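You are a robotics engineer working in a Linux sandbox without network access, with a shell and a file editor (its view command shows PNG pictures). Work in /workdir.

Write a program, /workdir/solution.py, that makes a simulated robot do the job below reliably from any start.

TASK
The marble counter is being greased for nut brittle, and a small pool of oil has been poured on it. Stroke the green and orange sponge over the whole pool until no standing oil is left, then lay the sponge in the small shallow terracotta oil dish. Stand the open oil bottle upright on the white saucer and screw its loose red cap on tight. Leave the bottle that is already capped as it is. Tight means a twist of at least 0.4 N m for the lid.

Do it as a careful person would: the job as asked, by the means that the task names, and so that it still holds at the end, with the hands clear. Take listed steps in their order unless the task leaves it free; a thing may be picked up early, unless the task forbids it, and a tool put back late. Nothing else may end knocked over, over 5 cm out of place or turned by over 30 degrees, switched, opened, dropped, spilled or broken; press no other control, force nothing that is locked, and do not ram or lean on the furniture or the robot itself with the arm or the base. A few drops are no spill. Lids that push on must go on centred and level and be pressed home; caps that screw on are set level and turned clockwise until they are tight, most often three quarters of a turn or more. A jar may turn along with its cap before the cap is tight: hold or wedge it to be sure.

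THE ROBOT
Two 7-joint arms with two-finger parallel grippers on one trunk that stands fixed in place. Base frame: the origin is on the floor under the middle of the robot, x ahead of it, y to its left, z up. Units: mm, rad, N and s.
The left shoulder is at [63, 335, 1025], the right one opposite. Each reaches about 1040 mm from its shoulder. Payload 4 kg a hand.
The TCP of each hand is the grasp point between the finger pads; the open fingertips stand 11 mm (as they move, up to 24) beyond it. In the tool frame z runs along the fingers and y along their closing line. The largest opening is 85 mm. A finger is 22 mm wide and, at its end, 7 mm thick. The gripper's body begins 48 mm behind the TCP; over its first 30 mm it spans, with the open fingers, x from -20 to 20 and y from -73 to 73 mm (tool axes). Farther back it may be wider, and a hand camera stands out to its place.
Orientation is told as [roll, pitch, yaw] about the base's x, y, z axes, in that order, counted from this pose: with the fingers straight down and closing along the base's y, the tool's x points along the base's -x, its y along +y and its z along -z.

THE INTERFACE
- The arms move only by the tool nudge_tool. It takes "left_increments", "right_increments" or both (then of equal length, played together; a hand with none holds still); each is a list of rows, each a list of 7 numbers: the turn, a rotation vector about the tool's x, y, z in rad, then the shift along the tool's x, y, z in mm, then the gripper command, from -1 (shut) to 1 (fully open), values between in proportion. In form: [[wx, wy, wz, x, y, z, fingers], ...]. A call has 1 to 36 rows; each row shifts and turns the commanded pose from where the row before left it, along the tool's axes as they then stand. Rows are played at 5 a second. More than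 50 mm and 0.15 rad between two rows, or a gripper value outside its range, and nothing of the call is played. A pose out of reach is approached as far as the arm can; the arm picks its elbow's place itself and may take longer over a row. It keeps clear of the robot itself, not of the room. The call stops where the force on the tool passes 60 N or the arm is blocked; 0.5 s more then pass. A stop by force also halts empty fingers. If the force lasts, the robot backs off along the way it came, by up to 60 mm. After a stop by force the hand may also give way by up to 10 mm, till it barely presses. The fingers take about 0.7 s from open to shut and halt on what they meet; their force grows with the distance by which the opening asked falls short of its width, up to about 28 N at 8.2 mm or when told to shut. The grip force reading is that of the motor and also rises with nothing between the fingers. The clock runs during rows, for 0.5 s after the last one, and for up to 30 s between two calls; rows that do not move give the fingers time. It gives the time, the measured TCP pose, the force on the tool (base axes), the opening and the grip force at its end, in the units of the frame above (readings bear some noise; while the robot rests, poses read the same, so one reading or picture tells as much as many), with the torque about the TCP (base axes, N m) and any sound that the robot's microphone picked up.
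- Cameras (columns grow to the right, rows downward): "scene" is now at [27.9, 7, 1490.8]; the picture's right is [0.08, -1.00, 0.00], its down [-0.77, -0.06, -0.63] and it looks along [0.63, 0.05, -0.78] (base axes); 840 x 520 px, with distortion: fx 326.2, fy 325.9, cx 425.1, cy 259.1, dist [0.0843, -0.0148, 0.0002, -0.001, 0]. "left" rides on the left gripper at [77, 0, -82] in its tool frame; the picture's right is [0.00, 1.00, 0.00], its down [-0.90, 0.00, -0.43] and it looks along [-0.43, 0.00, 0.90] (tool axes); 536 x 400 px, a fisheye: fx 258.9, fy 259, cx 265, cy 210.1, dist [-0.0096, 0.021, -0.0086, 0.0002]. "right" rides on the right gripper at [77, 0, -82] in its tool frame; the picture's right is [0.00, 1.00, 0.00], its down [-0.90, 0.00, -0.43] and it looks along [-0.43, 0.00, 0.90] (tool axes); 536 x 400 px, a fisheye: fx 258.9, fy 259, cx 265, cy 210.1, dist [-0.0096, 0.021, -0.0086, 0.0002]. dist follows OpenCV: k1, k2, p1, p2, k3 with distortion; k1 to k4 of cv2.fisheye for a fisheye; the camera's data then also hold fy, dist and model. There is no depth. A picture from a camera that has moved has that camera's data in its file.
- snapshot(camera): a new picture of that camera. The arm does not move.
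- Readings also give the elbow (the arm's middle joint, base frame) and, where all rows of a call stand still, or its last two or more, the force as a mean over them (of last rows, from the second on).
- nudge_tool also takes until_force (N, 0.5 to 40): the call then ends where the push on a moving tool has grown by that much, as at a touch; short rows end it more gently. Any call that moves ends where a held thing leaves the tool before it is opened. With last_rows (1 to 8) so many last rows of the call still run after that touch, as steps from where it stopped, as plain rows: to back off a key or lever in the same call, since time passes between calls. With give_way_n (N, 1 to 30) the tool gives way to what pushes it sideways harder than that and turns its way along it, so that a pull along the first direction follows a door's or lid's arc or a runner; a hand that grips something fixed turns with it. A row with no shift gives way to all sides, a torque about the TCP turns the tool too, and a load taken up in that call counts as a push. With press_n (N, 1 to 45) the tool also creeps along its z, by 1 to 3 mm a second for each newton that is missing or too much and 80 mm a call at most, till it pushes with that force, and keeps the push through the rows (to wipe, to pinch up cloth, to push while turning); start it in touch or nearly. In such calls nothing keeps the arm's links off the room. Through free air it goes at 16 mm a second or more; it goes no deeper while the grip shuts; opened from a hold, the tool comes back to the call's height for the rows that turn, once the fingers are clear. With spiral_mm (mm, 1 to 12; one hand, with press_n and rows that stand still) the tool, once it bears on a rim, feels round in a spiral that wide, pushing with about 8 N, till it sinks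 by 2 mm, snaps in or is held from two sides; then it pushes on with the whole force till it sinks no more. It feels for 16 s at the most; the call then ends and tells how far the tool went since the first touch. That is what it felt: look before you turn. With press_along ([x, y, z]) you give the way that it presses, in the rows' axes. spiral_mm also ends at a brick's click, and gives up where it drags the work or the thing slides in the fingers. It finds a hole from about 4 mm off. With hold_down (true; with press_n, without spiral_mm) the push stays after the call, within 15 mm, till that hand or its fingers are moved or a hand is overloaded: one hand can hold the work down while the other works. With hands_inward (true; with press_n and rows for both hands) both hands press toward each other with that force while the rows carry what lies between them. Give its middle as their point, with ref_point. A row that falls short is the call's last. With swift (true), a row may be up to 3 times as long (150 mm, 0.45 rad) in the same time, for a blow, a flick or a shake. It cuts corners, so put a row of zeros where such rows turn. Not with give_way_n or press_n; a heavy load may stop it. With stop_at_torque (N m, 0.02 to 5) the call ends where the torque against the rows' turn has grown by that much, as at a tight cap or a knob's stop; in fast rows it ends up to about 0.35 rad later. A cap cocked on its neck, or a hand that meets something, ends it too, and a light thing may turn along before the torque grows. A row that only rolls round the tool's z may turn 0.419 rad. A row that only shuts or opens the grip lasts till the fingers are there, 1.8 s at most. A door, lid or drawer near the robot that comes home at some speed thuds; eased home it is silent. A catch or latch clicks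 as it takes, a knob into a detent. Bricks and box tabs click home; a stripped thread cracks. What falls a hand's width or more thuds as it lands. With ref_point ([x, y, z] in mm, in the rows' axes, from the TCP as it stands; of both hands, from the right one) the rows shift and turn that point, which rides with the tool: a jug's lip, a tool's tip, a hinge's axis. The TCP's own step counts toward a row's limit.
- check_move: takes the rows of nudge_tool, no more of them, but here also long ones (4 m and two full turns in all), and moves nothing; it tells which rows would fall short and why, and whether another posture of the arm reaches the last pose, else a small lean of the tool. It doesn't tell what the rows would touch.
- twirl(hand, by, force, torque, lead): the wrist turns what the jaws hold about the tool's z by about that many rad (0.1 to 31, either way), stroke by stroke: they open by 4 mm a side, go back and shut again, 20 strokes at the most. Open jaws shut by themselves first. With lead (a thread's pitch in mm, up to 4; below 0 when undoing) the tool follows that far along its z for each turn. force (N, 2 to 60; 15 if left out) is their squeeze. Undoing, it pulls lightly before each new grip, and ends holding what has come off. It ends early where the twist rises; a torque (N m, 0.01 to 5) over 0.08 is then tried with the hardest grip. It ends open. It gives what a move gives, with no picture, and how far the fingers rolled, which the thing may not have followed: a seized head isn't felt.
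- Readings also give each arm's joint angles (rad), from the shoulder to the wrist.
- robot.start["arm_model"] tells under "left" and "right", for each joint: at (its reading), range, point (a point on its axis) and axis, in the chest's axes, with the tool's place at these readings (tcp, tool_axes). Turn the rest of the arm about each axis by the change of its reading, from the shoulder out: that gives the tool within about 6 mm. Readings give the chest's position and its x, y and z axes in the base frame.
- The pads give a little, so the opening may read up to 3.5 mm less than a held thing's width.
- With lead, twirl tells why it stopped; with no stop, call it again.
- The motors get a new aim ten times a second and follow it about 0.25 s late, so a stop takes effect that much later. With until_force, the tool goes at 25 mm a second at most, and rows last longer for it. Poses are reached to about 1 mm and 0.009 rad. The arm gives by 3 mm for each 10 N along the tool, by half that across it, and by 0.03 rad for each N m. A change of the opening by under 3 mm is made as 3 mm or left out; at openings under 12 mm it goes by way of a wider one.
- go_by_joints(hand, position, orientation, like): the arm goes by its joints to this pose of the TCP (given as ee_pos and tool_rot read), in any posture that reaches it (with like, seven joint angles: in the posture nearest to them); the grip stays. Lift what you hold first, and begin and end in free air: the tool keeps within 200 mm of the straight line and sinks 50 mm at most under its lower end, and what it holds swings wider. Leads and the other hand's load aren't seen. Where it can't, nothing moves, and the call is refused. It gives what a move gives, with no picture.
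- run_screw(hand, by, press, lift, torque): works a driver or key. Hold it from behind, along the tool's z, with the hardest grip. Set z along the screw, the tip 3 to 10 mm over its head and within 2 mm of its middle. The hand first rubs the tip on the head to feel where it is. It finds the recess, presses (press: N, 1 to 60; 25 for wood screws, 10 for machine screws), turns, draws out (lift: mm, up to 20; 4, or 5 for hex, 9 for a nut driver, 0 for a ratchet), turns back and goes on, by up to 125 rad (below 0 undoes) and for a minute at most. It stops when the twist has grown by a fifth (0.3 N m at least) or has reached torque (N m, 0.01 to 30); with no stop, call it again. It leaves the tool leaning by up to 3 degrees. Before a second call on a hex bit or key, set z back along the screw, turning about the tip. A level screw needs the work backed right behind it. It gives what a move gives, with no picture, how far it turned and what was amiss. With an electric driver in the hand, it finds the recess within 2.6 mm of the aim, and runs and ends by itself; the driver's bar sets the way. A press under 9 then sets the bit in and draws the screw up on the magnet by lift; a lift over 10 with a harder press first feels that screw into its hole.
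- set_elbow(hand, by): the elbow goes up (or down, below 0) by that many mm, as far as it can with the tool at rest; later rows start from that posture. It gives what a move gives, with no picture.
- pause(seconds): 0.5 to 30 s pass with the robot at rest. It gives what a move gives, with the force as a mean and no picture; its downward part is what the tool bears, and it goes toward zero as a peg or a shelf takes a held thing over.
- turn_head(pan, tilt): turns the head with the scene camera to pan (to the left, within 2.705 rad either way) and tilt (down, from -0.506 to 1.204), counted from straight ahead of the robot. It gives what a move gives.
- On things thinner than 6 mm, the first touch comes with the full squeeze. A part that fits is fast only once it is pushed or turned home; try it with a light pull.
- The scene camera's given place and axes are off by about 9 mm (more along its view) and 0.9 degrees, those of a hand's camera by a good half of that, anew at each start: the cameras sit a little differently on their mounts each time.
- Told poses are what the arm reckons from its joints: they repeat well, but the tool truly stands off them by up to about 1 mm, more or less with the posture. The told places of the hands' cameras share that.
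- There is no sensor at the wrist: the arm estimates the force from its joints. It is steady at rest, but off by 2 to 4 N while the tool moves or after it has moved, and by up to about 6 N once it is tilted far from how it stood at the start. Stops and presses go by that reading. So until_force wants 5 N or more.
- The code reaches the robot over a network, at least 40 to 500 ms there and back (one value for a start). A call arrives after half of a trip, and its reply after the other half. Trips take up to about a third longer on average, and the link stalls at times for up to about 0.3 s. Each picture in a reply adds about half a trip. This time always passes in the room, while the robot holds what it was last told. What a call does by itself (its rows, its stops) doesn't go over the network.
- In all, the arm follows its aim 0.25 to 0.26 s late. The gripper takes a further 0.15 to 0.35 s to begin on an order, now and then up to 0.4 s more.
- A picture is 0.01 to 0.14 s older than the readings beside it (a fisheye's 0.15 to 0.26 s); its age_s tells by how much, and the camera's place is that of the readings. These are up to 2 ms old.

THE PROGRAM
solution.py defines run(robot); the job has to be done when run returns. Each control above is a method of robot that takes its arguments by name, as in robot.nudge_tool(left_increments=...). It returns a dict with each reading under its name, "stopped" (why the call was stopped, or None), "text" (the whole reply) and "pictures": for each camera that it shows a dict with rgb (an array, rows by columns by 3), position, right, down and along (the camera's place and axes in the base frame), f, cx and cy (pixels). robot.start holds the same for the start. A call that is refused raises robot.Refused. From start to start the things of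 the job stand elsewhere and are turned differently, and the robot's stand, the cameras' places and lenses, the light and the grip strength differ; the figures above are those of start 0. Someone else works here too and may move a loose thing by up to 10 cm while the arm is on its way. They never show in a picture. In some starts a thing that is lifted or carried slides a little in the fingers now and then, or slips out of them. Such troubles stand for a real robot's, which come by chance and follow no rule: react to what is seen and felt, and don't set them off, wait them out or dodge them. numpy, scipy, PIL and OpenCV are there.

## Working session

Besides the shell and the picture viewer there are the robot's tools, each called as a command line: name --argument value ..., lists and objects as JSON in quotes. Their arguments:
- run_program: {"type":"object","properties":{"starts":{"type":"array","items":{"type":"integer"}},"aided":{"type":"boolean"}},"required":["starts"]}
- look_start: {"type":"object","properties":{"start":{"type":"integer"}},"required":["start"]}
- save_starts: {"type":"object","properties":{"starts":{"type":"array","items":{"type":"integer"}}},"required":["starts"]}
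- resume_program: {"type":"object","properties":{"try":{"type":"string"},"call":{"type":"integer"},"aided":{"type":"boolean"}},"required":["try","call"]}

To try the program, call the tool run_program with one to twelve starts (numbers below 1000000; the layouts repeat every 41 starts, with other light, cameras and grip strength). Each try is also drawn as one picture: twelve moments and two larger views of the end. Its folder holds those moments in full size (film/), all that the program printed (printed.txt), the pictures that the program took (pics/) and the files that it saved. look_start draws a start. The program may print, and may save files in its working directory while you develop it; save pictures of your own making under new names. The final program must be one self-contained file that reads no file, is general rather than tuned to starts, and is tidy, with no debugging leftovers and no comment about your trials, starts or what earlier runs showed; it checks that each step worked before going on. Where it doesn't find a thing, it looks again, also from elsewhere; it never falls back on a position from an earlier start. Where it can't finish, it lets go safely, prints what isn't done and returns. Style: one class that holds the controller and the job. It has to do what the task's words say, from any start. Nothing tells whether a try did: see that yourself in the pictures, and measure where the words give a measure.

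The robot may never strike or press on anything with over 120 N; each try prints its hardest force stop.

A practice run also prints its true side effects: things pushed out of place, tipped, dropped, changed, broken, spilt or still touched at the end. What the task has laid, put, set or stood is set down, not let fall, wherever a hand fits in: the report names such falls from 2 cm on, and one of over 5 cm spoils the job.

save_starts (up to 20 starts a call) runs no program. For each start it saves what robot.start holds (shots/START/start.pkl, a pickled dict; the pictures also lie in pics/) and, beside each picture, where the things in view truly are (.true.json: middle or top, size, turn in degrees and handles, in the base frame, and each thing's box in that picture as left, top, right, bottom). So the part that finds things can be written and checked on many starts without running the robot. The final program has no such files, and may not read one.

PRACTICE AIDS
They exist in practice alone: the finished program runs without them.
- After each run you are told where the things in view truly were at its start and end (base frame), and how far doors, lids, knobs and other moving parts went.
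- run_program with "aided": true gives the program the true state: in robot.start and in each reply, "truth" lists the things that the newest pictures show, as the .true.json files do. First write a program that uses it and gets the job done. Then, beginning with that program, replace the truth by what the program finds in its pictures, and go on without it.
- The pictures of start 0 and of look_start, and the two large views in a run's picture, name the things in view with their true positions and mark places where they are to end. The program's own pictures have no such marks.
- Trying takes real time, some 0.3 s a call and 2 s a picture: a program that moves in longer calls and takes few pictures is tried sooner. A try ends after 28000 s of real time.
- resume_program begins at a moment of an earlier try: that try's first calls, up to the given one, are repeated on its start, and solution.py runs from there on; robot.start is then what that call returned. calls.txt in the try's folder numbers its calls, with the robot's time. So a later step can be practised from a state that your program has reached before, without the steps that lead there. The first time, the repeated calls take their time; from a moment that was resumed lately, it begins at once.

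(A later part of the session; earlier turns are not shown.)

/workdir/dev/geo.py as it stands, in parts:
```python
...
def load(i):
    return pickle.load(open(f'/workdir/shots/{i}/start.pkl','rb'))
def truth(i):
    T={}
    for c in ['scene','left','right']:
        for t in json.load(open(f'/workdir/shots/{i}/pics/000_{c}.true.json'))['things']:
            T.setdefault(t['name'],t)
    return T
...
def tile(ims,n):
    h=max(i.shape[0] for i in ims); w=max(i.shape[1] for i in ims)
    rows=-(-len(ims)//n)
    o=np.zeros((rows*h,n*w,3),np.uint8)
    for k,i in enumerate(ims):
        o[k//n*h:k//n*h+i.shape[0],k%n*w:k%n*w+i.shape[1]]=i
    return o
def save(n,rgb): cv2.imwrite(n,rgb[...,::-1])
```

View /tmp/m0.png

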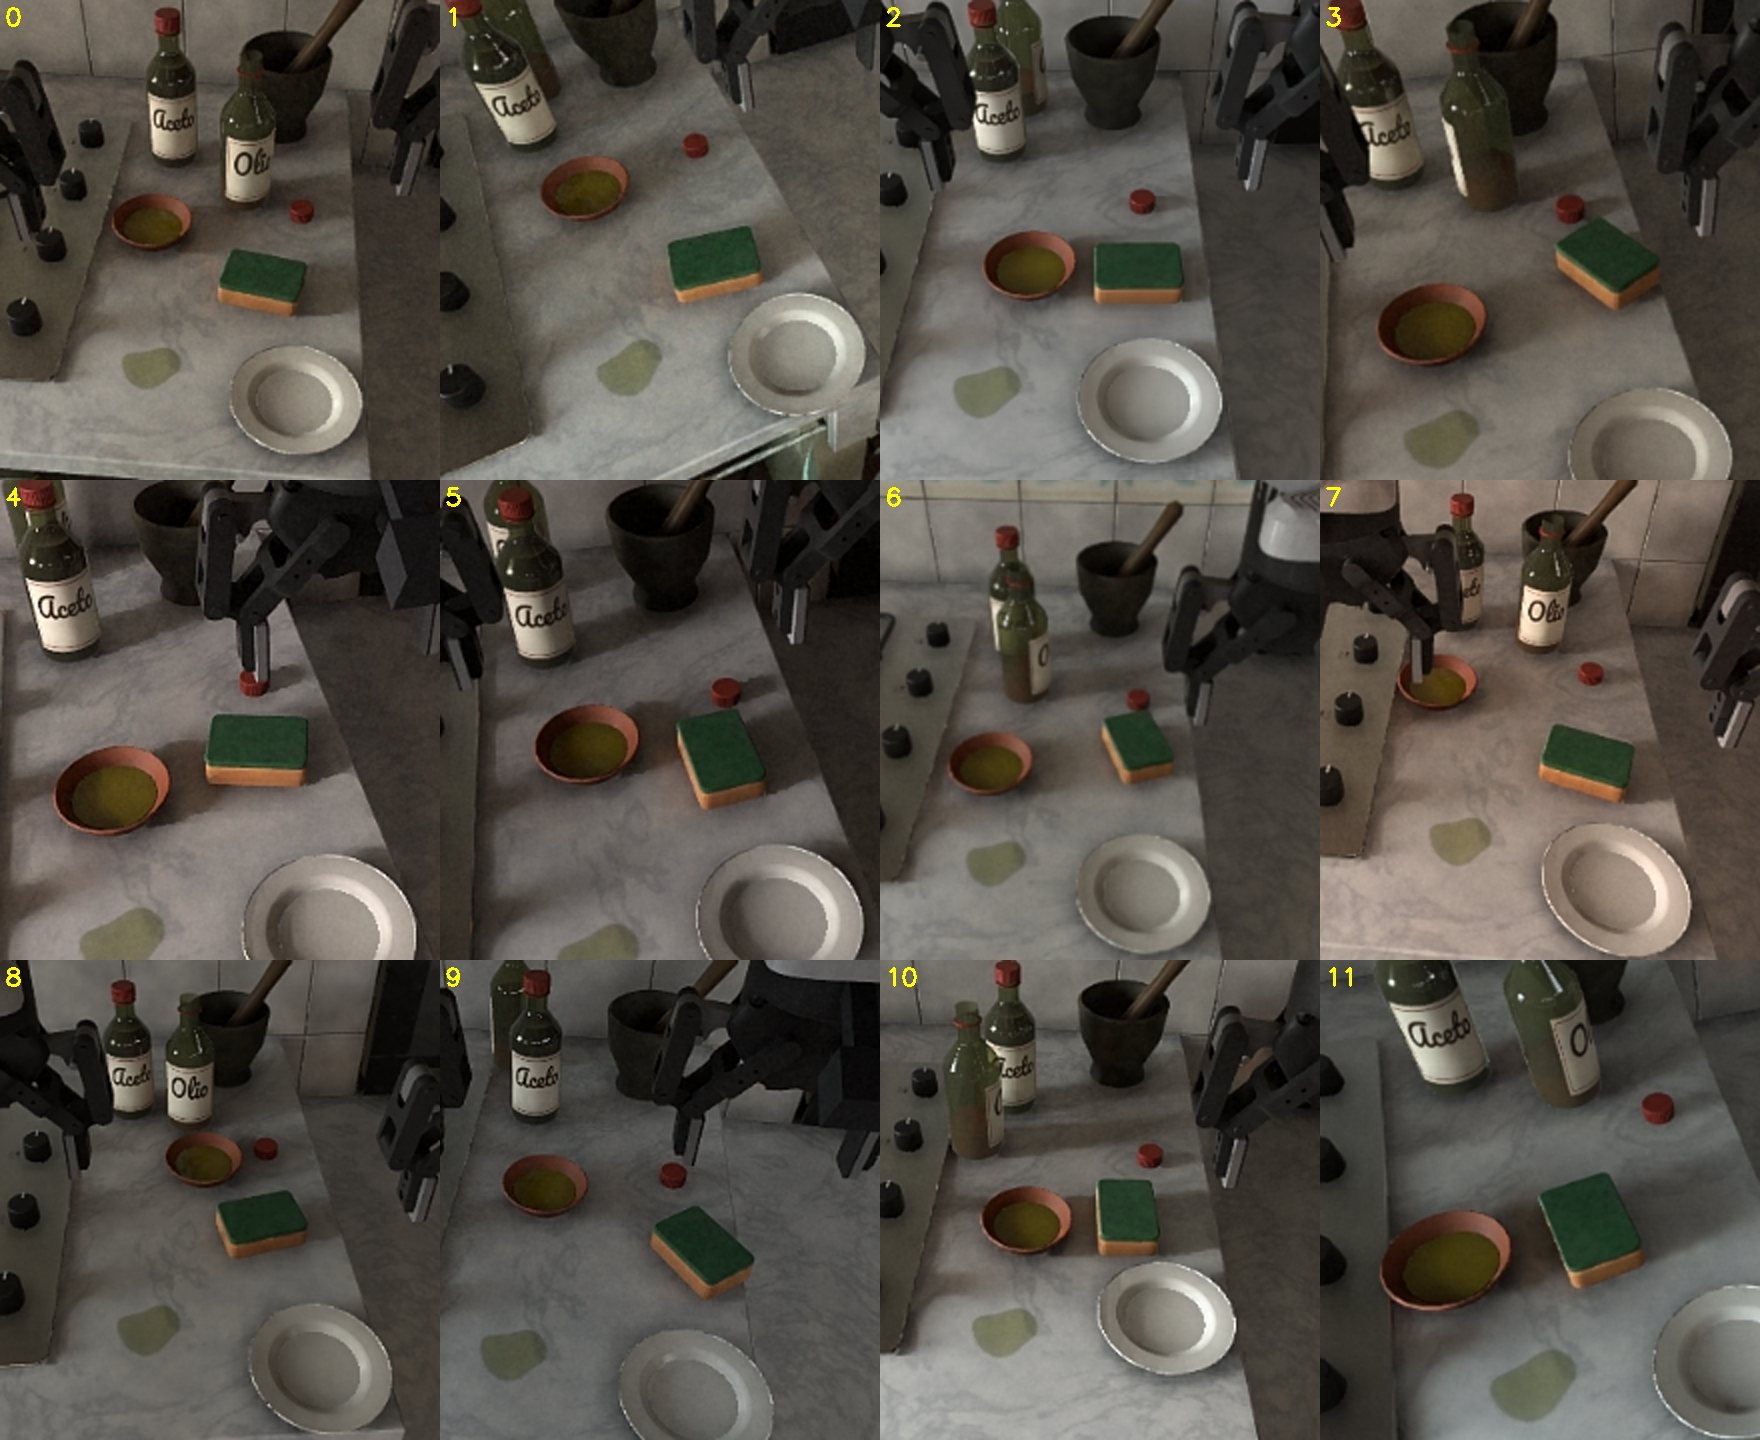

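View /tmp/m1.png

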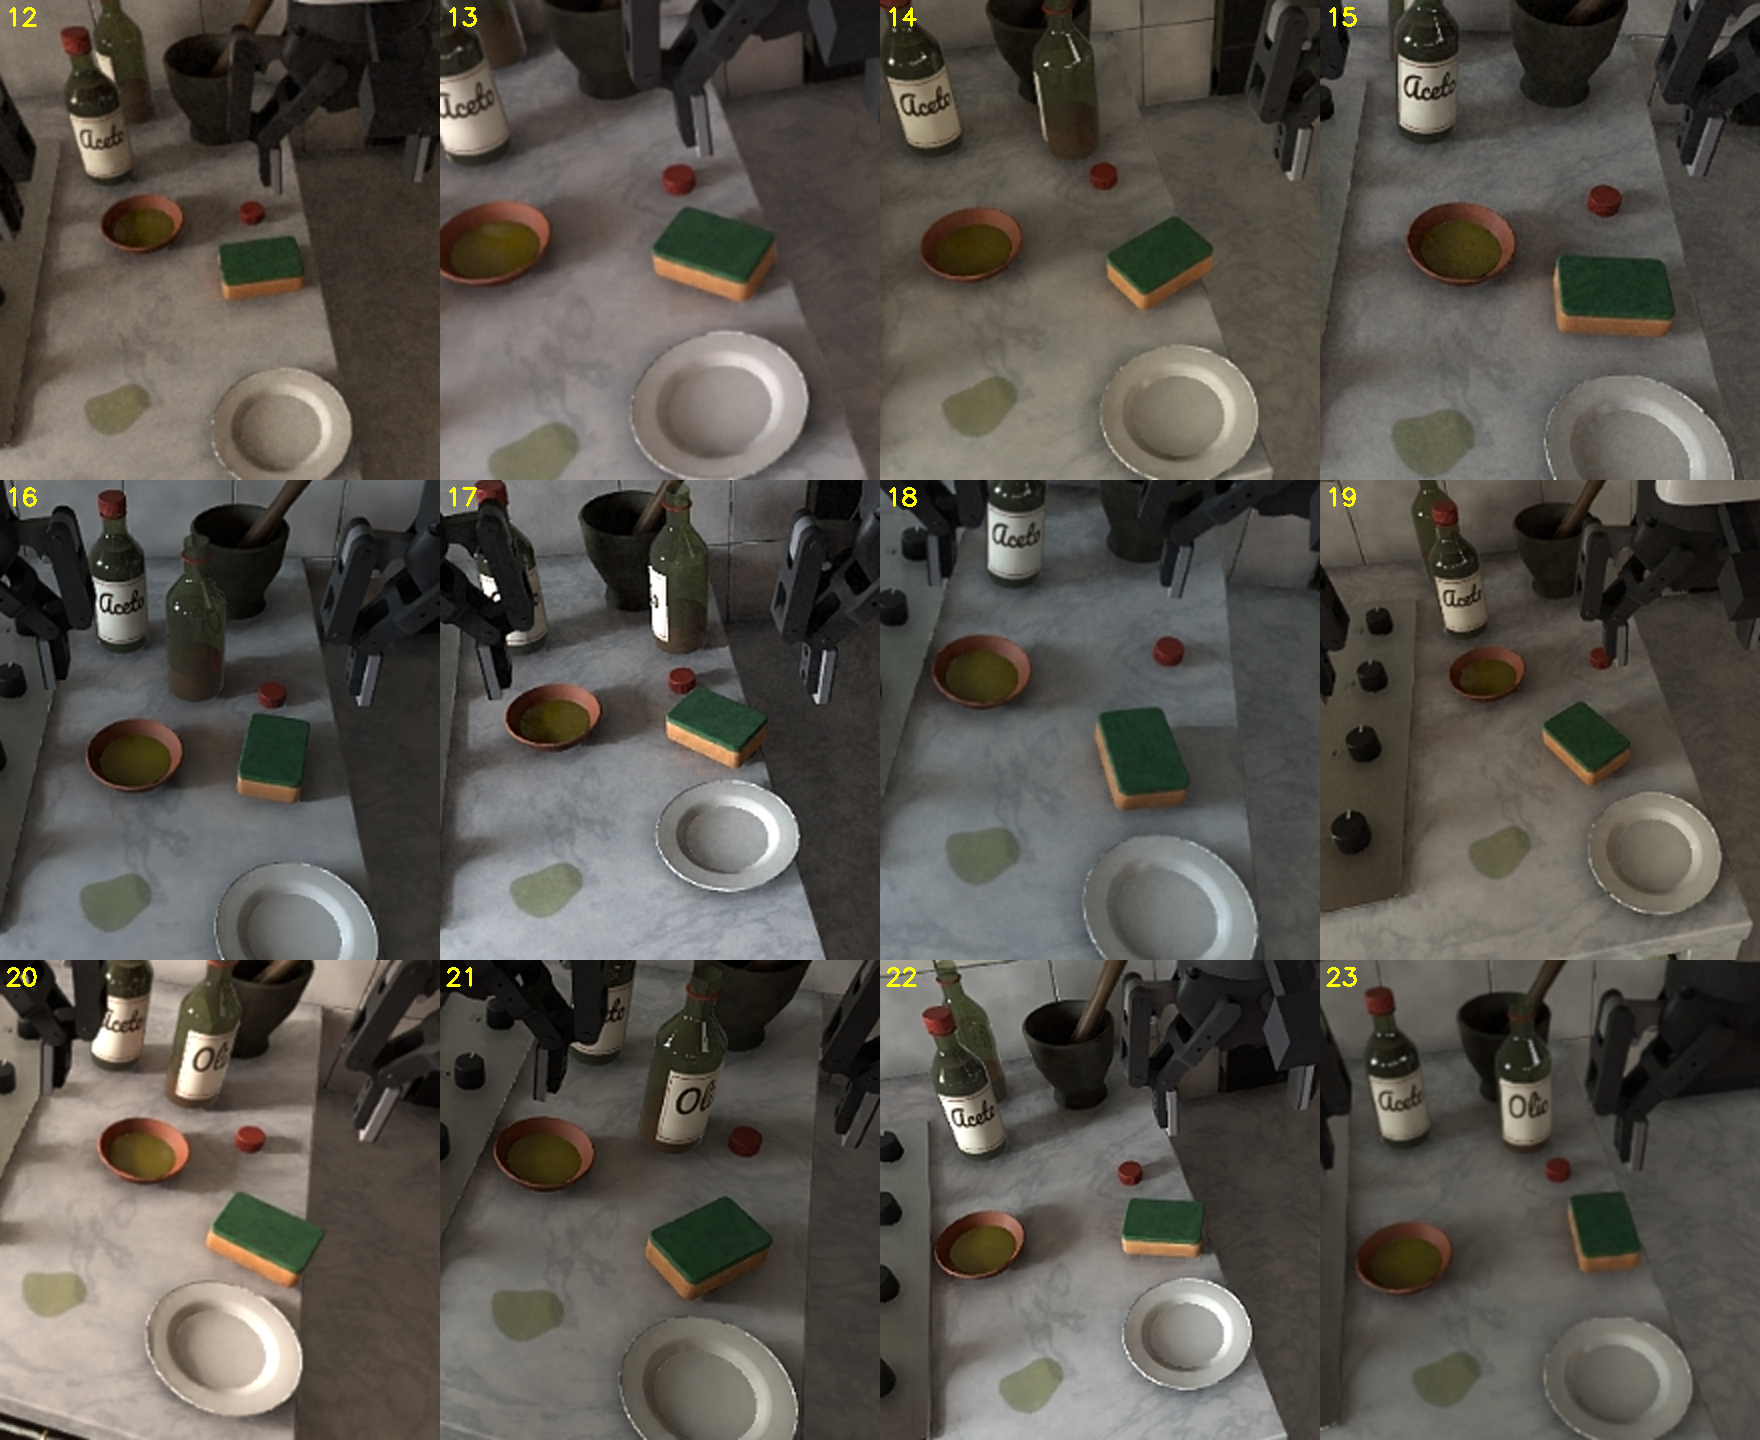

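look_start --start 13

```text
time: 0.0
left_ee_pos: [349.1, 140.4, 1239.4]
left_tool_rot: [0.0, 0.0, 0.0]
left_ft_force: [0.0, 0.0, 0.0]
left_torque: [0.0, 0.0, 0.0]
left_grip_width: 85.1
left_grip_force: 0.0
left_joint angles: [0.525, 0.12, -0.063, 1.107, 0.009, 1.915, 2.557]
left_elbow: [105.9, 310.0, 1443.1]
right_ee_pos: [354.2, -126.9, 1239.2]
right_tool_rot: [0.0, 0.0, 0.0]
right_ft_force: [0.0, 0.0, 0.0]
right_torque: [0.0, 0.0, 0.0]
right_grip_width: 85.1
right_grip_force: 0.1
right_joint angles: [0.541, 0.152, -0.079, 1.07, 0.012, 1.92, 2.527]
right_elbow: [116.9, -301.9, 1441.1]
chest position: [-0.1, 0.0, 1024.7]
chest axes: [[1.0, -0.0002, 0.0], [0.0002, 1.0, 0.0], [0.0, 0.0, 1.0]]
head pan, tilt: [-0.3, 0.792]
pictures: runs/003_start13/pics/000_scene.png, runs/003_start13/pics/000_right.png, runs/003_start13/pics/000_left.png
```

```bash
cd /workdir/dev; python3 -c "
from geo import *
ims=[]
for i in [13,1,4,15]:
    s=load(i)
    ims.append(s['pictures']['scene']['rgb'])
save('/tmp/a.png',tile(ims,2))
import numpy as np
for i in range(30):
    T=truth(i)
    k=np.array(T['hob front left knob']['centre'])-[490,260,950]
    print(i,k[:2],{n[:6]:list(map(int,(np.array(T[n]['centre'])-k)[:2])) for n in ['oil bottle','saucer','board oil dish','polishing pad','lid','vinegar bottle'] if n in T})
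"
```

```text
0 [0. 0.] {'oil bo': [753, 29], 'saucer': [415, -45], 'board ': [671, 143], 'polish': [575, -4]}
1 [-100. -100.] {'oil bo': [930, 112], 'saucer': [387, -45], 'board ': [699, 95], 'polish': [523, -7], 'lid': [720, -50]}
2 [-50.   0.] {'oil bo': [946, 114], 'saucer': [433, -45], 'board ': [603, 80], 'polish': [590, -40], 'lid': [720, -50]}
3 [  0. -50.] {'oil bo': [774, 33], 'saucer': [385, -59], 'board ': [572, 109], 'polish': [617, -71]}
4 [ -50. -100.] {'oil bo': [988, 153], 'saucer': [415, -45], 'board ': [594, 107], 'polish': [612, -31], 'lid': [720, -50]}
5 [-100. -100.] {'oil bo': [962, 149], 'saucer': [448, -36], 'board ': [668, 102], 'polish': [623, -23], 'lid': [837, 136], 'vinega': [837, 136]}
6 [0. 0.] {'oil bo': [743, 110], 'saucer': [415, -45], 'board ': [581, 136], 'polish': [619, -45]}
7 [   0. -100.] {'oil bo': [794, 18], 'saucer': [407, -37], 'board ': [676, 155], 'polish': [554, -26]}
8 [   0. -100.] {'oil bo': [805, 50], 'saucer': [391, -53], 'board ': [695, 38], 'polish': [573, -22]}
9 [-50. -50.] {'oil bo': [962, 182], 'saucer': [422, -58], 'board ': [674, 105], 'polish': [592, -74], 'lid': [720, -50]}
10 [  0. -50.] {'oil bo': [739, 173], 'saucer': [467, -48], 'board ': [589, 99], 'polish': [600, -14]}
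11 [-100.  -50.] {'oil bo': [785, 30], 'saucer': [415, -45], 'board ': [580, 161], 'polish': [577, 42], 'lid': [837, 136]}
12 [-50.   0.] {'oil bo': [979, 108], 'saucer': [400, -50], 'board ': [709, 89], 'polish': [613, -51], 'lid': [720, -50]}
13 [-50. -50.] {'oil bo': [1010, 110], 'saucer': [448, -29], 'board ': [673, 128], 'polish': [602, -60], 'lid': [720, -50]}
14 [-50. -50.] {'oil bo': [796, -26], 'saucer': [396, -56], 'board ': [636, 104], 'polish': [566, -80]}
15 [-100. -100.] {'oil bo': [980, 156], 'saucer': [442, -41], 'board ': [645, 94], 'polish': [590, -40], 'lid': [720, -50]}
16 [-50. -50.] {'oil bo': [746, 41], 'saucer': [415, -45], 'board ': [614, 105], 'polish': [613, -43], 'lid': [720, -50]}
17 [  0. -50.] {'oil bo': [811, -61], 'saucer': [478, -60], 'board ': [669, 99], 'polish': [625, -75]}
18 [-100.  -50.] {'oil bo': [976, 173], 'saucer': [415, -45], 'board ': [651, 145], 'polish': [563, -20], 'lid': [720, -50]}
19 [ -50. -100.] {'oil bo': [984, 164], 'saucer': [415, -45], 'board ': [710, 110], 'polish': [565, 0], 'lid': [720, -50]}
20 [-50.   0.] {'oil bo': [793, 29], 'saucer': [433, -51], 'board ': [657, 65], 'polish': [566, -76], 'lid': [720, -50]}
21 [-50.   0.] {'oil bo': [715, 27], 'saucer': [415, -45], 'board ': [631, 145], 'polish': [558, -29], 'lid': [720, -50]}
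22 [-100.  -50.] {'oil bo': [959, 124], 'saucer': [460, -56], 'board ': [640, 148], 'polish': [606, -68], 'lid': [720, -50]}
23 [ -50. -100.] {'oil bo': [797, -21], 'saucer': [415, -45], 'board ': [598, 144], 'polish': [598, -77], 'lid': [837, 136]}
24 [  0. -50.] {'oil bo': [779, 24], 'saucer': [416, -59], 'board ': [614, 117], 'polish': [602, -57]}
25 [-100.  -50.] {'oil bo': [811, -2], 'saucer': [398, -64], 'board ': [598, 140], 'polish': [592, -11], 'lid': [837, 136]}
26 [-100.  -50.] {'oil bo': [802, -8], 'saucer': [423, -37], 'board ': [633, 86], 'polish': [589, -79], 'lid': [837, 136], 'vinega': [837, 136]}
27 [ -50. -100.] {'oil bo': [798, 10], 'saucer': [455, -47], 'board ': [677, 141], 'polish': [597, -53]}
28 [0. 0.] {'oil bo': [795, -74], 'saucer': [417, -28], 'board ': [671, 106], 'polish': [570, -71]}
29 [-50. -50.] {'oil bo': [947, 110], 'saucer': [390, -41], 'board ': [604, 125], 'polish': [548, -79]}
```

View /tmp/a.png

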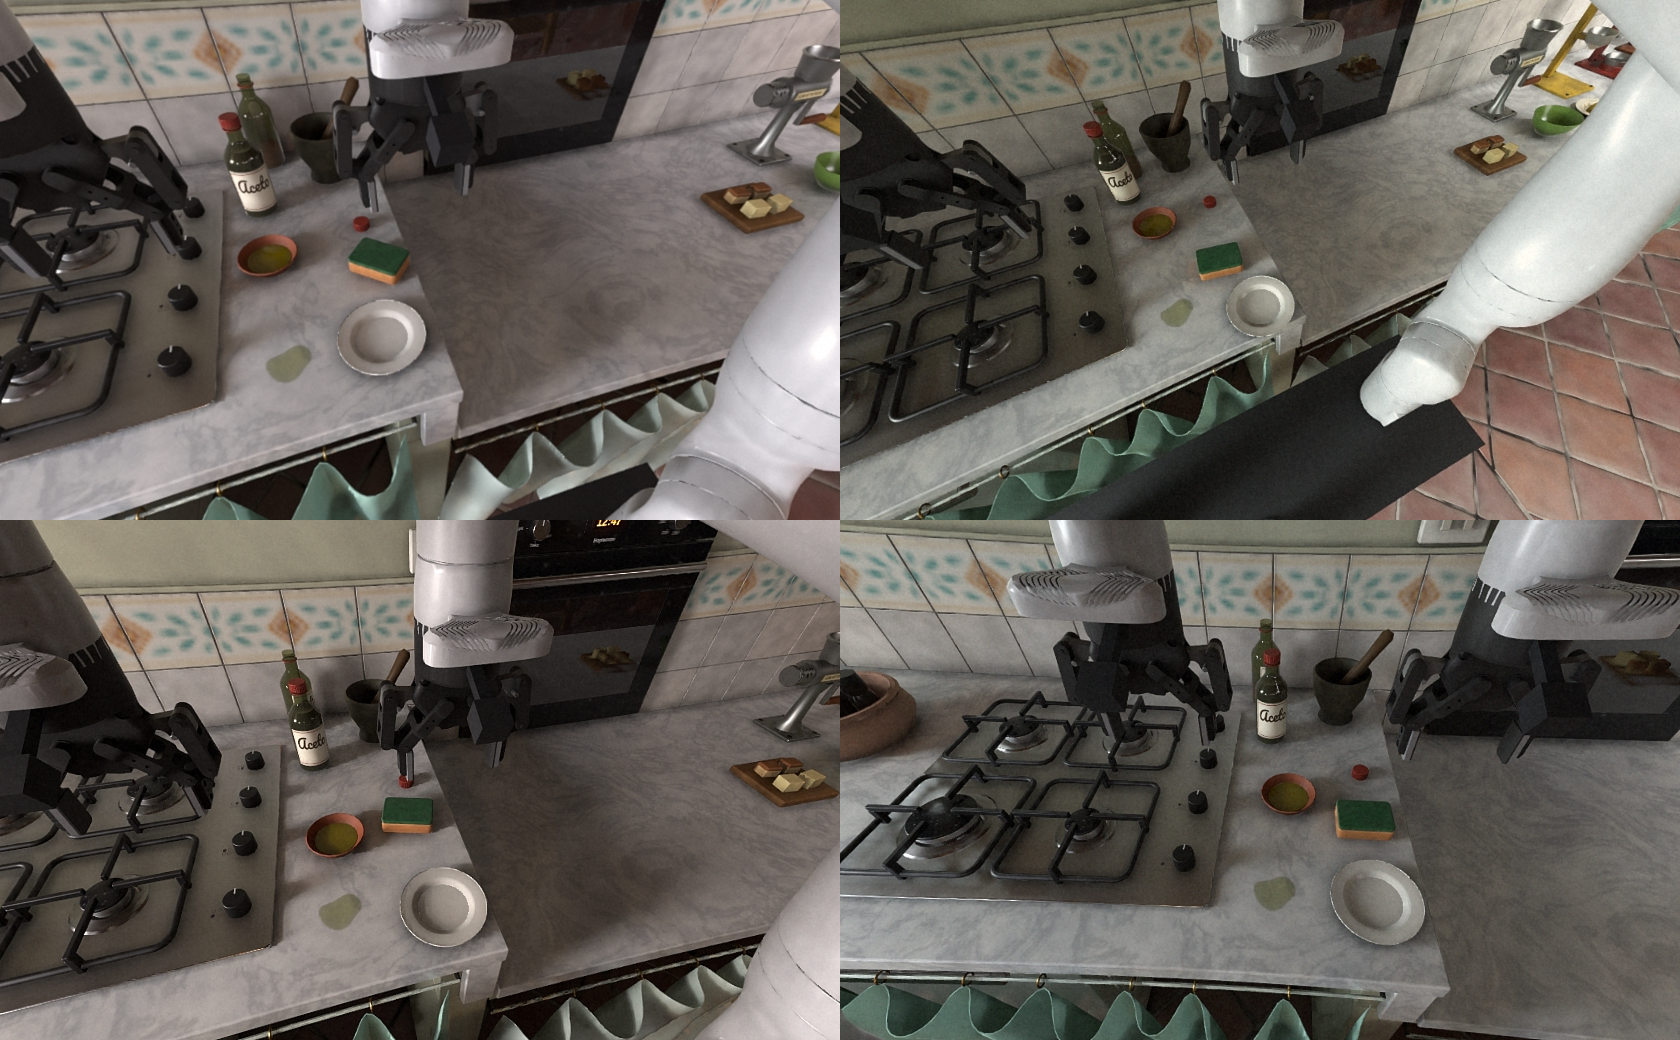

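```bash
cd /workdir; cat > solution.py <<'E'
import os, sys, time
def run(robot):
    print(os.getcwd(), os.listdir('.'), sys.version)
    print([m for m in dir(robot) if not m.startswith('_')])
    print(robot.start.get('truth'))
    r = robot.nudge_tool(left_increments=[[0,0,0,0,25,0,1]]*8, right_increments=[[0,0,0,0,-25,0,1]]*8)
    print(r['text']); print(list(r.keys()), list(r['pictures']))
    for pan, tilt in [(0,0.0),(0,0.5),(0,0.9),(0.8,0.3),(-0.8,0.3)]:
        r = robot.turn_head(pan=pan, tilt=tilt)
        print(r['time'], list(r['pictures']))
        r = robot.snapshot(camera='scene')
        print(r['text'], list(r.keys()))
    r = robot.check_move(right_increments=[[0,0,0,-365,275,328,1]])
    print(r)
E
```

```text
(no output)
```

run_program --starts '[0]' --aided true

```text
start 0: the program ran to its end; ended at 13 s after 12 calls; force stops 0; side effects: none; picture: runs/004_start0/film.png
truly, at the start (base frame, mm): polishing pad middle [575.0, -4.0, 946.0]; board oil dish middle [671.0, 143.0, 941.0], turned 88.0 degrees; oil bottle middle [753.0, 29.0, 1029.0], turned -67.0 degrees; saucer middle [415.0, -45.0, 938.0], turned -90.0 degrees; hob front left knob middle [490.0, 260.0, 950.0], turned to 0.0 degrees (shut 0.0, open 160.0); curtain ring middle [332.0, 221.0, 870.0], slid to 0.0 (shut 0.0, open 160.0); curtain ring middle [332.0, 312.0, 870.0], slid to 0.0 (shut 0.0, open 241.0); hob back left knob middle [610.0, 260.0, 950.0], turned to 0.0 degrees (shut 0.0, open 160.0); curtain ring middle [332.0, 444.0, 870.0], slid to 0.0 (shut 0.0, open 321.0)
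truly, at the end (base frame, mm): polishing pad middle [575.0, -4.0, 946.0]; board oil dish middle [671.0, 143.0, 941.0], turned 88.0 degrees; oil bottle middle [753.0, 29.0, 1029.0], turned -67.0 degrees; saucer middle [415.0, -45.0, 938.0], turned -90.0 degrees; hob front left knob middle [490.0, 260.0, 950.0], turned to 0.0 degrees (shut 0.0, open 160.0); curtain ring middle [332.0, 548.0, 870.0], slid to 0.0 (shut 0.0, open 401.0); hob back left knob middle [610.0, 260.0, 950.0], turned to 0.0 degrees (shut 0.0, open 160.0)
truly, parts that move: hob front left knob turns from 0 (shut) to 160 (open) degrees: 0 at the start, 0 to 0 on the way, 0 at the end; curtain ring slides from 0 (shut) to 160 (open) mm: 0 at the start, 0 to 0 on the way, 0 at the end; curtain ring slides from 0 (shut) to 241 (open) mm: 0 at the start, 0 to 0 on the way, 0 at the end; hob back left knob turns from 0 (shut) to 160 (open) degrees: 0 at the start, 0 to 0 on the way, 0 at the end; curtain ring slides from 0 (shut) to 321 (open) mm: 0 at the start, 0 to 0 on the way, 0 at the end; curtain ring slides from 0 (shut) to 401 (open) mm: 0 at the start, 0 to 0 on the way, 0 at the end
0.0, 0.0, 1024.7]
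chest axes: [[1.0, 0.0, 0.0], [0.0, 1.0, 0.0], [0.0, 0.0, 1.0]]
head pan, tilt: [0.084, 0.888]
['stopped', 'text', 'time', 'left_ee_pos', 'left_tool_rot', 'left_ft_force', 'left_torque', 'left_grip_width', 'left_grip_force', 'left_joint angles', 'left_elbow', 'right_ee_pos', 'right_tool_rot', 'right_ft_force', 'right_torque', 'right_grip_width', 'right_grip_force', 'right_joint angles', 'right_elbow', "left joints allow a turn about the tool's z of", "right joints allow a turn about the tool's z of", 'chest position', 'chest axes', 'head pan, tilt', 'truth', 'pictures'] []
5.4 []
taken ['stopped', 'text', 'taken', 'truth', 'pictures']
7.0 []
taken ['stopped', 'text', 'taken', 'truth', 'pictures']
8.5 []
taken ['stopped', 'text', 'taken', 'truth', 'pictures']
10.2 []
taken ['stopped', 'text', 'taken', 'truth', 'pictures']
12.5 []
taken ['stopped', 'text', 'taken', 'truth', 'pictures']
{'stopped': None, 'text': 'right hand would fall short: row 1 (row 1: joint 4 at its end (1 is at the shoulder); short by 24.0 mm and 0.0 rad; no clear posture reaches the last pose from here; it does with the tool turned by [0.192, -0.192, 0.0] rad about the base axes)', 'right hand would fall short': 'row 1 (row 1: joint 4 at its end (1 is at the shoulder); short by 24.0 mm and 0.0 rad; no clear posture reaches the last pose from here; it does with the tool turned by [0.192, -0.192, 0.0] rad about the base axes)', 'truth': [{'name': 'polishing pad', 'centre': [575.0, -4.0, 946.0], 'corners': [[613.0, 34.0, 933.0], [554.0, 45.0, 947.0], [537.0, -43.0, 959.0], [596.0, -54.0, 947.0]], 'top_z': 962.0}, {'name': 'board oil dish', 'centre': [671.0, 143.0, 941.0], 'size': [104.0, 104.0, 22.0], 'yaw': 88.0, 'tilt': 0, 'foot_top_z': [930.0, 952.0]}, {'name': 'oil bottle', 'centre': [753.0, 29.0, 1029.0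], 'size': [68.0, 68.0, 198.0], 'yaw': -67.0, 'tilt': 0, 'foot_top_z': [930.0, 1128.0]}, {'name': 'saucer', 'centre': [415.0, -45.0, 938.0], 'size': [136.0, 136.0, 17.0], 'yaw': -90.0, 'tilt': 0, 'foot_top_z': [930.0, 947.0]}, {'name': 'hob front left knob', 'centre': [490.0, 260.0, 950.0], 'handles': [[490.0, 260.0, 953.0]], 'moves': 'turns', 'axis': [0.0, 0.0, -1.0], 'pivot': [490.0, 260.0, 936.0], 'now': 0.0, 'shut_open': [0.0, 160.0]}, {'name': 'hob back left knob', 'centre': [610.0, 260.0, 950.0], 'handles': [[610.0, 260.0, 953.0]], 'moves': 'turns', 'axis': [0.0, 0.0, -1.0], 'pivot': [610.0, 260.0, 936.0], 'now': 0.0, 'shut_open': [0.0, 160.0]}], 'pictures': {}}
```

```bash
cd /workdir; ls -R runs/004_start0; head -c 2500 runs/004_start0/printed.txt; echo; cat runs/004_start0/calls.txt; cd dev; python3 -c "
from geo import *
import glob
fs=sorted(glob.glob('/workdir/runs/004_start0/pics/*scene.png'))
print(fs)
save('/tmp/a.png',tile([cv2.imread(f)[...,::-1] for f in fs[-5:]],2))
"
```

```text
runs/004_start0:
calls.txt
film
film.png
pics
printed.txt
solution.py

runs/004_start0/film:
00_0s.png
01_5s.png
02_5s.png
03_5s.png
04_7s.png
05_7s.png
06_9s.png
07_9s.png
08_10s.png
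09_13s.png
10_13s.png
11_13s.png

runs/004_start0/pics:
000_left.json
000_left.png
000_right.json
000_right.png
000_scene.json
000_scene.png
004_scene.json
004_scene.png
006_scene.json
006_scene.png
008_scene.json
008_scene.png
010_scene.json
010_scene.png
012_scene.json
012_scene.png
/workdir/runs/004_start0 ['.link', 'solution.py', 'printed.txt', 'pics'] 3.13.15 (main, Aug  5 2026, 12:25:43) [GCC 15.3.0]
['Refused', 'start']
[{'name': 'polishing pad', 'centre': [575.0, -4.0, 946.0], 'corners': [[613.0, 34.0, 933.0], [554.0, 45.0, 947.0], [537.0, -43.0, 959.0], [596.0, -54.0, 947.0]], 'top_z': 962.0}, {'name': 'board oil dish', 'centre': [671.0, 143.0, 941.0], 'size': [104.0, 104.0, 22.0], 'yaw': 88.0, 'tilt': 0, 'foot_top_z': [930.0, 952.0]}, {'name': 'oil bottle', 'centre': [753.0, 29.0, 1029.0], 'size': [68.0, 68.0, 198.0], 'yaw': -67.0, 'tilt': 0, 'foot_top_z': [930.0, 1128.0]}, {'name': 'saucer', 'centre': [415.0, -45.0, 938.0], 'size': [136.0, 136.0, 17.0], 'yaw': -90.0, 'tilt': 0, 'foot_top_z': [930.0, 947.0]}, {'name': 'hob front left knob', 'centre': [490.0, 260.0, 950.0], 'handles': [[490.0, 260.0, 953.0]], 'moves': 'turns', 'axis': [0.0, 0.0, -1.0], 'pivot': [490.0, 260.0, 936.0], 'now': 0.0, 'shut_open': [0.0, 160.0]}, {'name': 'curtain ring', 'centre': [332.0, 221.0, 870.0], 'moves': 'slides', 'axis': [0.0, -1.0, 0.0], 'now': 0.0, 'shut_open': [0.0, 160.0]}, {'name': 'curtain ring', 'centre': [332.0, 312.0, 870.0], 'moves': 'slides', 'axis': [0.0, -1.0, 0.0], 'now': 0.0, 'shut_open': [0.0, 241.0]}, {'name': 'hob back left knob', 'centre': [610.0, 260.0, 950.0], 'handles': [[610.0, 260.0, 953.0]], 'moves': 'turns', 'axis': [0.0, 0.0, -1.0], 'pivot': [610.0, 260.0, 936.0], 'now': 0.0, 'shut_open': [0.0, 160.0]}, {'name': 'curtain ring', 'centre': [332.0, 444.0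, 870.0], 'moves': 'slides', 'axis': [0.0, -1.0, 0.0], 'now': 0.0, 'shut_open': [0.0, 321.0]}]
time: 3.7
left_ee_pos: [323.3, 391.8, 1238.6]
left_tool_rot: [0.0, 0.0, 0.0]
left_ft_force: [-0.4, -2.8, -0.3]
left_torque: [0.35, -0.02, 0.01]
left_grip_width: 85.1
left_grip_force: 0.0
left_joint angles: [1.19, -0.244, 1.038, 1.323, 0.225, 1.937, 3.058]
left_elbow: [32.0, 423.0, 1433.9]
right_ee_pos: [354.3, -324.8, 1266.1]
right_tool_rot: [0.0, 0.0, -0.002]
right_ft_force: [-0.2, -0.6, -0.8]
right_torque: [0.2, -0.06, 0.02]
right_grip_width: 85.1
right_grip_force: 0.1
right_joint angles: [-0.88, 0.073, -0.991, 1.101, 0.068, 1.998, 3.058]
right_elbow: [70.1, -355.0, 1445.0]
left joints allow a turn about the tool's z of: [0.349, -6.283]
right joints allow a turn about the tool's z of: [6.109, 0.0]
chest position: [-0.0, 0.0, 1024.7]
chest axes: [[1.0, 0.0, 0.0], [0.0, 1.0, 0.0], [0.0, 0.0, 1.0]]
head pan, tilt: [0.084, 0.888]
['stopped', 'text', 'time', 'left_ee_pos', 'left_
1 3.7 s nudge_tool
2 5.4 s turn_head
3 5.5 s snapshot
4 7.0 s turn_head
5 7.0 s snapshot
6 8.5 s turn_head
7 8.6 s snapshot
8 10.2 s turn_head
9 10.3 s snapshot
10 12.5 s turn_head
11 12.6 s snapshot
12 12.8 s check_move
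['/workdir/runs/004_start0/pics/000_scene.png', '/workdir/runs/004_start0/pics/004_scene.png', '/workdir/runs/004_start0/pics/006_scene.png', '/workdir/runs/004_start0/pics/008_scene.png', '/workdir/runs/004_start0/pics/010_scene.png', '/workdir/runs/004_start0/pics/012_scene.png']
```

View /tmp/a.png

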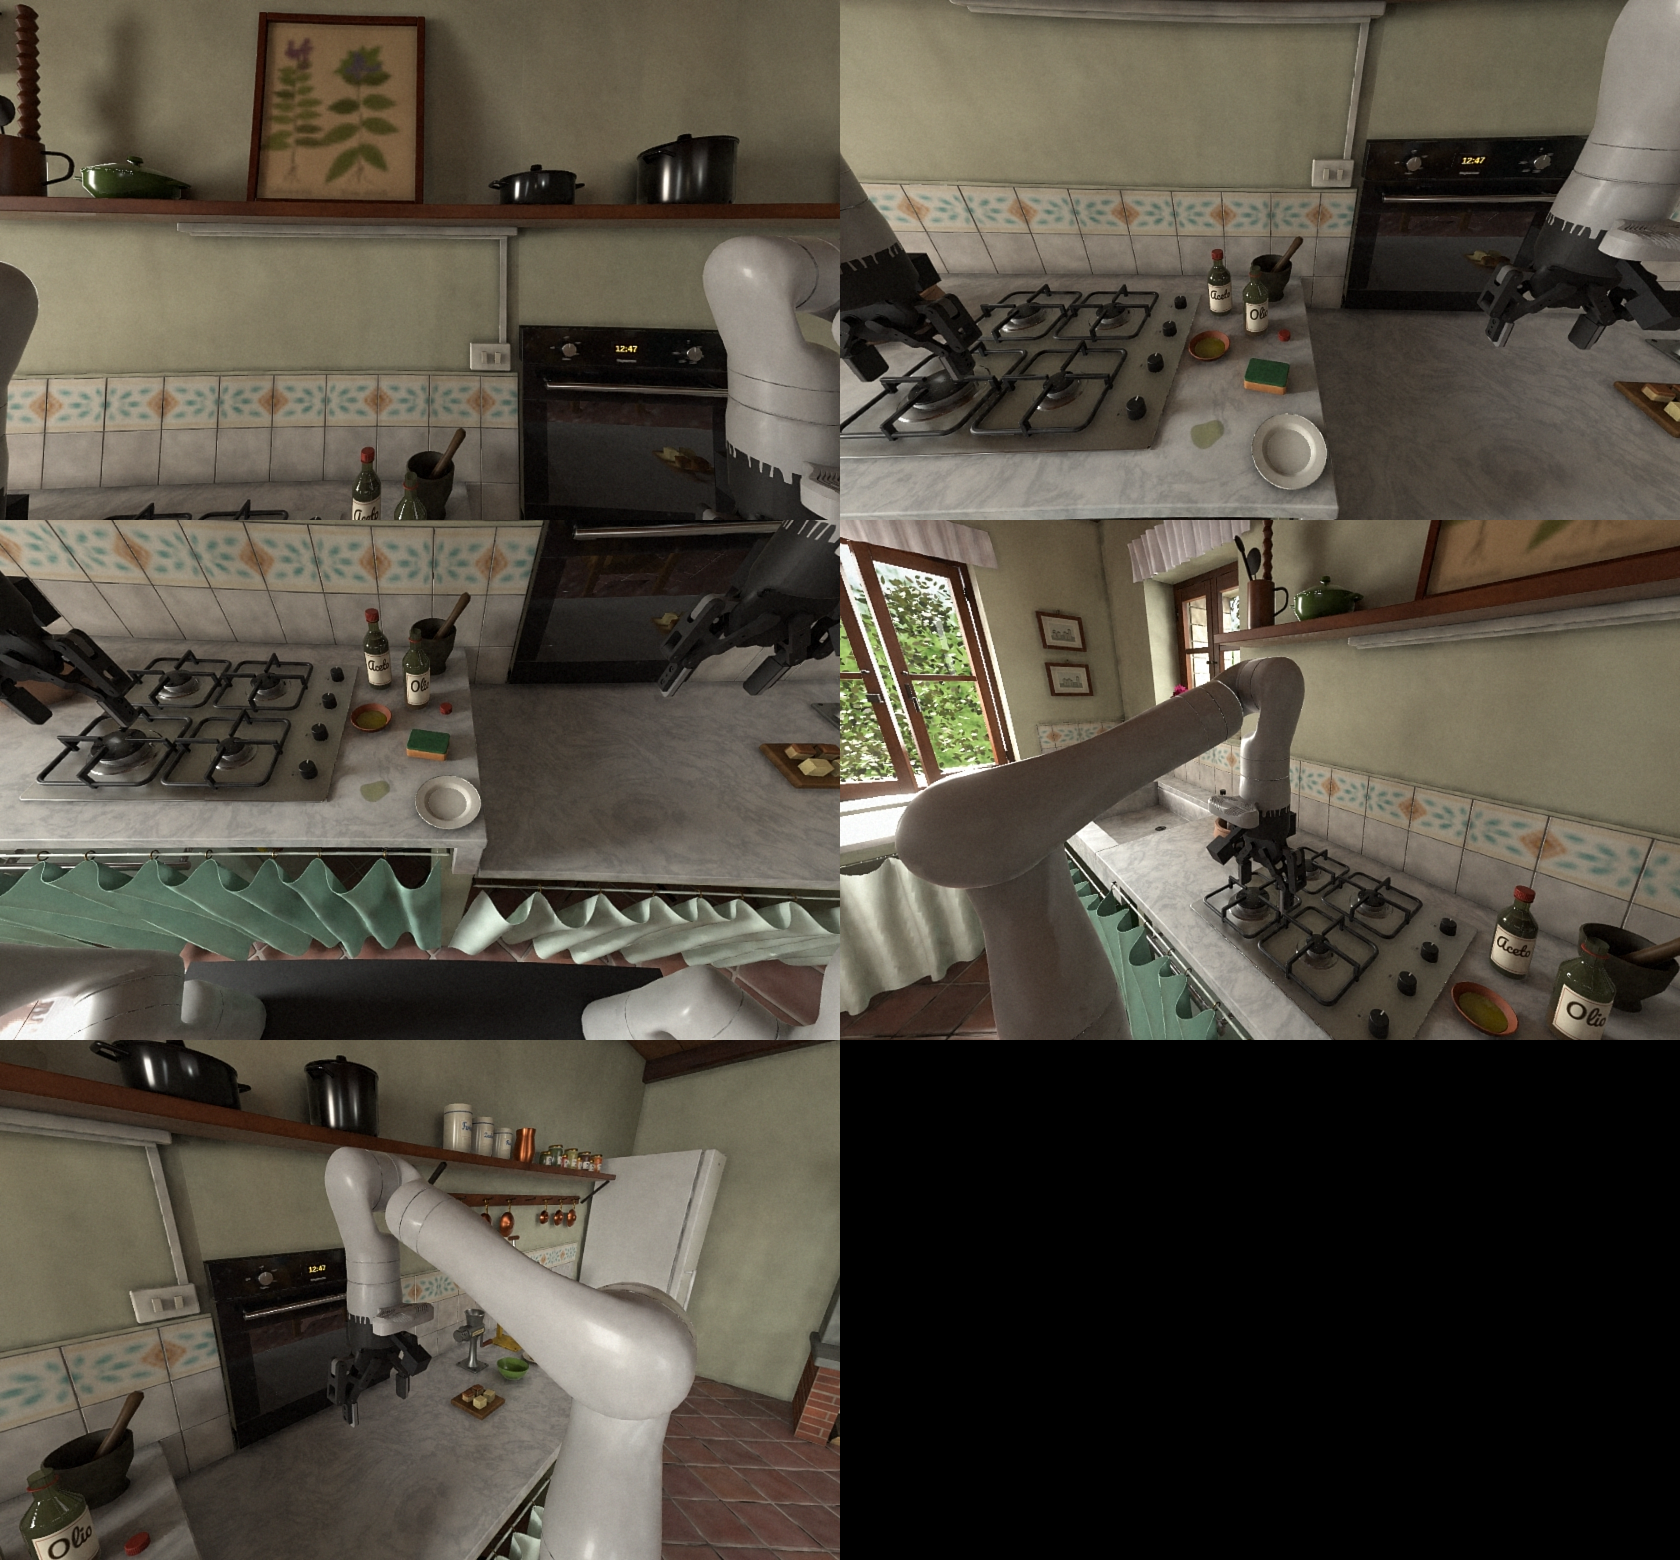

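```bash
cd /workdir/dev; cat > lib.py <<'E'
import numpy as np, pickle, json
from scipy.spatial.transform import Rotation as Rot
R0=np.diag([-1.,1,-1])
def rv(v): return Rot.from_rotvec(v).as_matrix()
def lg(R): return Rot.from_matrix(R).as_rotvec()
def rpy2R(r): return Rot.from_euler('xyz',r).as_matrix()@R0
def R2rpy(R): return Rot.from_matrix(R@R0).as_euler('xyz')
def ori(az,tilt):
    """fingers lean by tilt from straight down toward azimuth az; camera on the far/top side"""
    return rv([0,0,az])@rv([0,-tilt,0])@np.diag([1.,-1,-1])
class Kin:
    def __init__(s,start,hand):
        m=start['arm_model'][hand]; c=np.array(start['chest position'])
        s.at=np.array(m['at']); s.lim=np.array(m['range']); s.P=np.array(m['point'])+c
        s.A=np.array(m['axis']); s.A/=np.linalg.norm(s.A,axis=1)[:,None]
        s.p0=np.array(m['tcp'])+c; s.R0=np.array(m['tool_axes']).T
    def fk(s,q):
        R=np.eye(3); t=np.zeros(3); P=[];A=[]
        Rs=Rot.from_rotvec(s.A*(q-s.at)[:,None]).as_matrix()
        for i in range(7):
            P.append(R@s.P[i]+t); A.append(R@s.A[i])
            t=t+R@(s.P[i]-Rs[i]@s.P[i]); R=R@Rs[i]
        return R@s.p0+t,R@s.R0,np.array(P),np.array(A)
    def ik(s,p,R,q,n=60):
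        q=np.array(q,float)
        for _ in range(n):
            x,Q,P,A=s.fk(q)
            e=np.r_[(p-x)/300,lg(R@Q.T)]
            if np.abs(e).max()<1e-3: return q,True
            J=np.vstack([np.cross(A,x-P).T/300,A.T])
            for _ in range(3):
                d=J.T@np.linalg.solve(J@J.T+1e-3*np.eye(6),e)
                bad=((q<=s.lim[:,0]+1e-6)&(d<0))|((q>=s.lim[:,1]-1e-6)&(d>0))
                if not bad.any(): break
                J[:,bad]=0
            q=np.clip(q+d*min(1,0.3/np.abs(d).max()),s.lim[:,0],s.lim[:,1])
        return q,False
class Bot:
    def __init__(s,robot):
        s.r=robot; s.s=dict(robot.start); s.n=0
        s.g={h:(1.0 if s.s[h+'_grip_width']>80 else -1.0) for h in('left','right')}; s.truth={}
        s.note(robot.start)
    def note(s,r):
        s.s.update(r)
        for t in r.get('truth') or []: s.truth[t['name']]=t
        return r
    def call(s,name,**k):
        r=s.note(getattr(s.r,name)(**k)); s.n+=1
        return r
    def pose(s,h): return np.array(s.s[h+'_ee_pos']),rpy2R(s.s[h+'_tool_rot'])
    def rep(s,h,tag=''):
        S=s.s
        print(f"#{s.n} t={S['time']} {tag} {h} p={S[h+'_ee_pos']} rot={S[h+'_tool_rot']} F={S[h+'_ft_force']} T={S[h+'_torque']} w={S[h+'_grip_width']} gf={S[h+'_grip_force']} q={S[h+'_joint angles']} el={S[h+'_elbow']} stop={S['stopped']}")
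    def extra(s,r):
        print('    ',[l for l in r['text'].split('\n') if not l.startswith(('left_','right_','chest','head','time','left joints','right joints'))])
    def rows(s,h,p1,R1,step=40,turn=0.14,spin=0.0,frm=None):
        p0,Ra=frm or s.pose(h); p1=np.array(p1,float)
        if R1 is None: R1=Ra
        w=lg(rv([0,0,-spin])@R1@Ra.T)
        n=max(1,int(np.ceil(max(np.linalg.norm(p1-p0)/step,(np.linalg.norm(w)+abs(spin))/turn))))
        out=[];p,R=p0,Ra
        for k in range(1,n+1):
            pk=p0+(p1-p0)*k/n; Rk=rv([0,0,spin*k/n])@rv(w*k/n)@Ra
            out.append([*map(float,lg(R.T@Rk)),*map(float,R.T@(pk-p)),s.g[h]]); p,R=pk,Rk
        return out
    def go(s,h,p,R=None,step=40,turn=0.14,spin=0.0,tag='',**k):
        rows=s.rows(h,p,R,step,turn,spin)
        for i in range(0,len(rows),36):
            r=s.call('nudge_tool',**{h+'_increments':rows[i:i+36]},**k)
            if r['stopped']: break
        s.rep(h,tag+' ->'+str(np.round(p,1)))
        if k: s.extra(r)
        return r
    def grip(s,h,width):
        s.g[h]=float(np.clip(width/42.5-1,-1,1))
        r=s.call('nudge_tool',**{h+'_increments':[[0,0,0,0,0,0,s.g[h]]]*2}); s.rep(h,f'grip {width}'); return r
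    def snap(s,c):
        r=s.call('snapshot',camera=c); p=r['pictures'][c]
        if c!='scene': json.dump({k:s.s[c+'_'+k] for k in('ee_pos','tool_rot','grip_width')},open(f'pose_{s.n:03d}_{c}.json','w'))
        return p
E
cd ..; cat > solution.py <<'E'
import sys; sys.path.insert(0,'/workdir/dev')
from lib import *
def run(robot):
    b=Bot(robot); D=np.radians
    b.go('left',[330,400,1240],ori(D(-60),D(10)),spin=D(120))
    b.go('right',[330,-400,1240],ori(D(60),D(10)),spin=D(-120))
    b.call('turn_head',pan=0.0,tilt=0.75); b.snap('scene')
    for p,az,t in [([450,-50,1150],60,10),([450,-50,1100],0,10),([450,-50,1100],-60,0),([450,-50,1100],60,0),([450,-50,1030],0,0),([560,-50,1100],0,25),([650,-60,1200],20,55),([780,-30,1220],25,65),([780,-130,1180],40,75)]:
        b.go('right',p,ori(D(az),D(t))); b.snap('right')
    b.go('right',[450,-400,1240],ori(D(30),D(30)))
    for p,az,t in [([480,80,1100],-30,15),([650,150,1220],-10,60),([780,250,1150],-30,80),([780,150,1220],-15,70),([850,120,1200],-15,70)]:
        b.go('left',p,ori(D(az),D(t))); b.snap('left')
E
```

```text
(no output)
```

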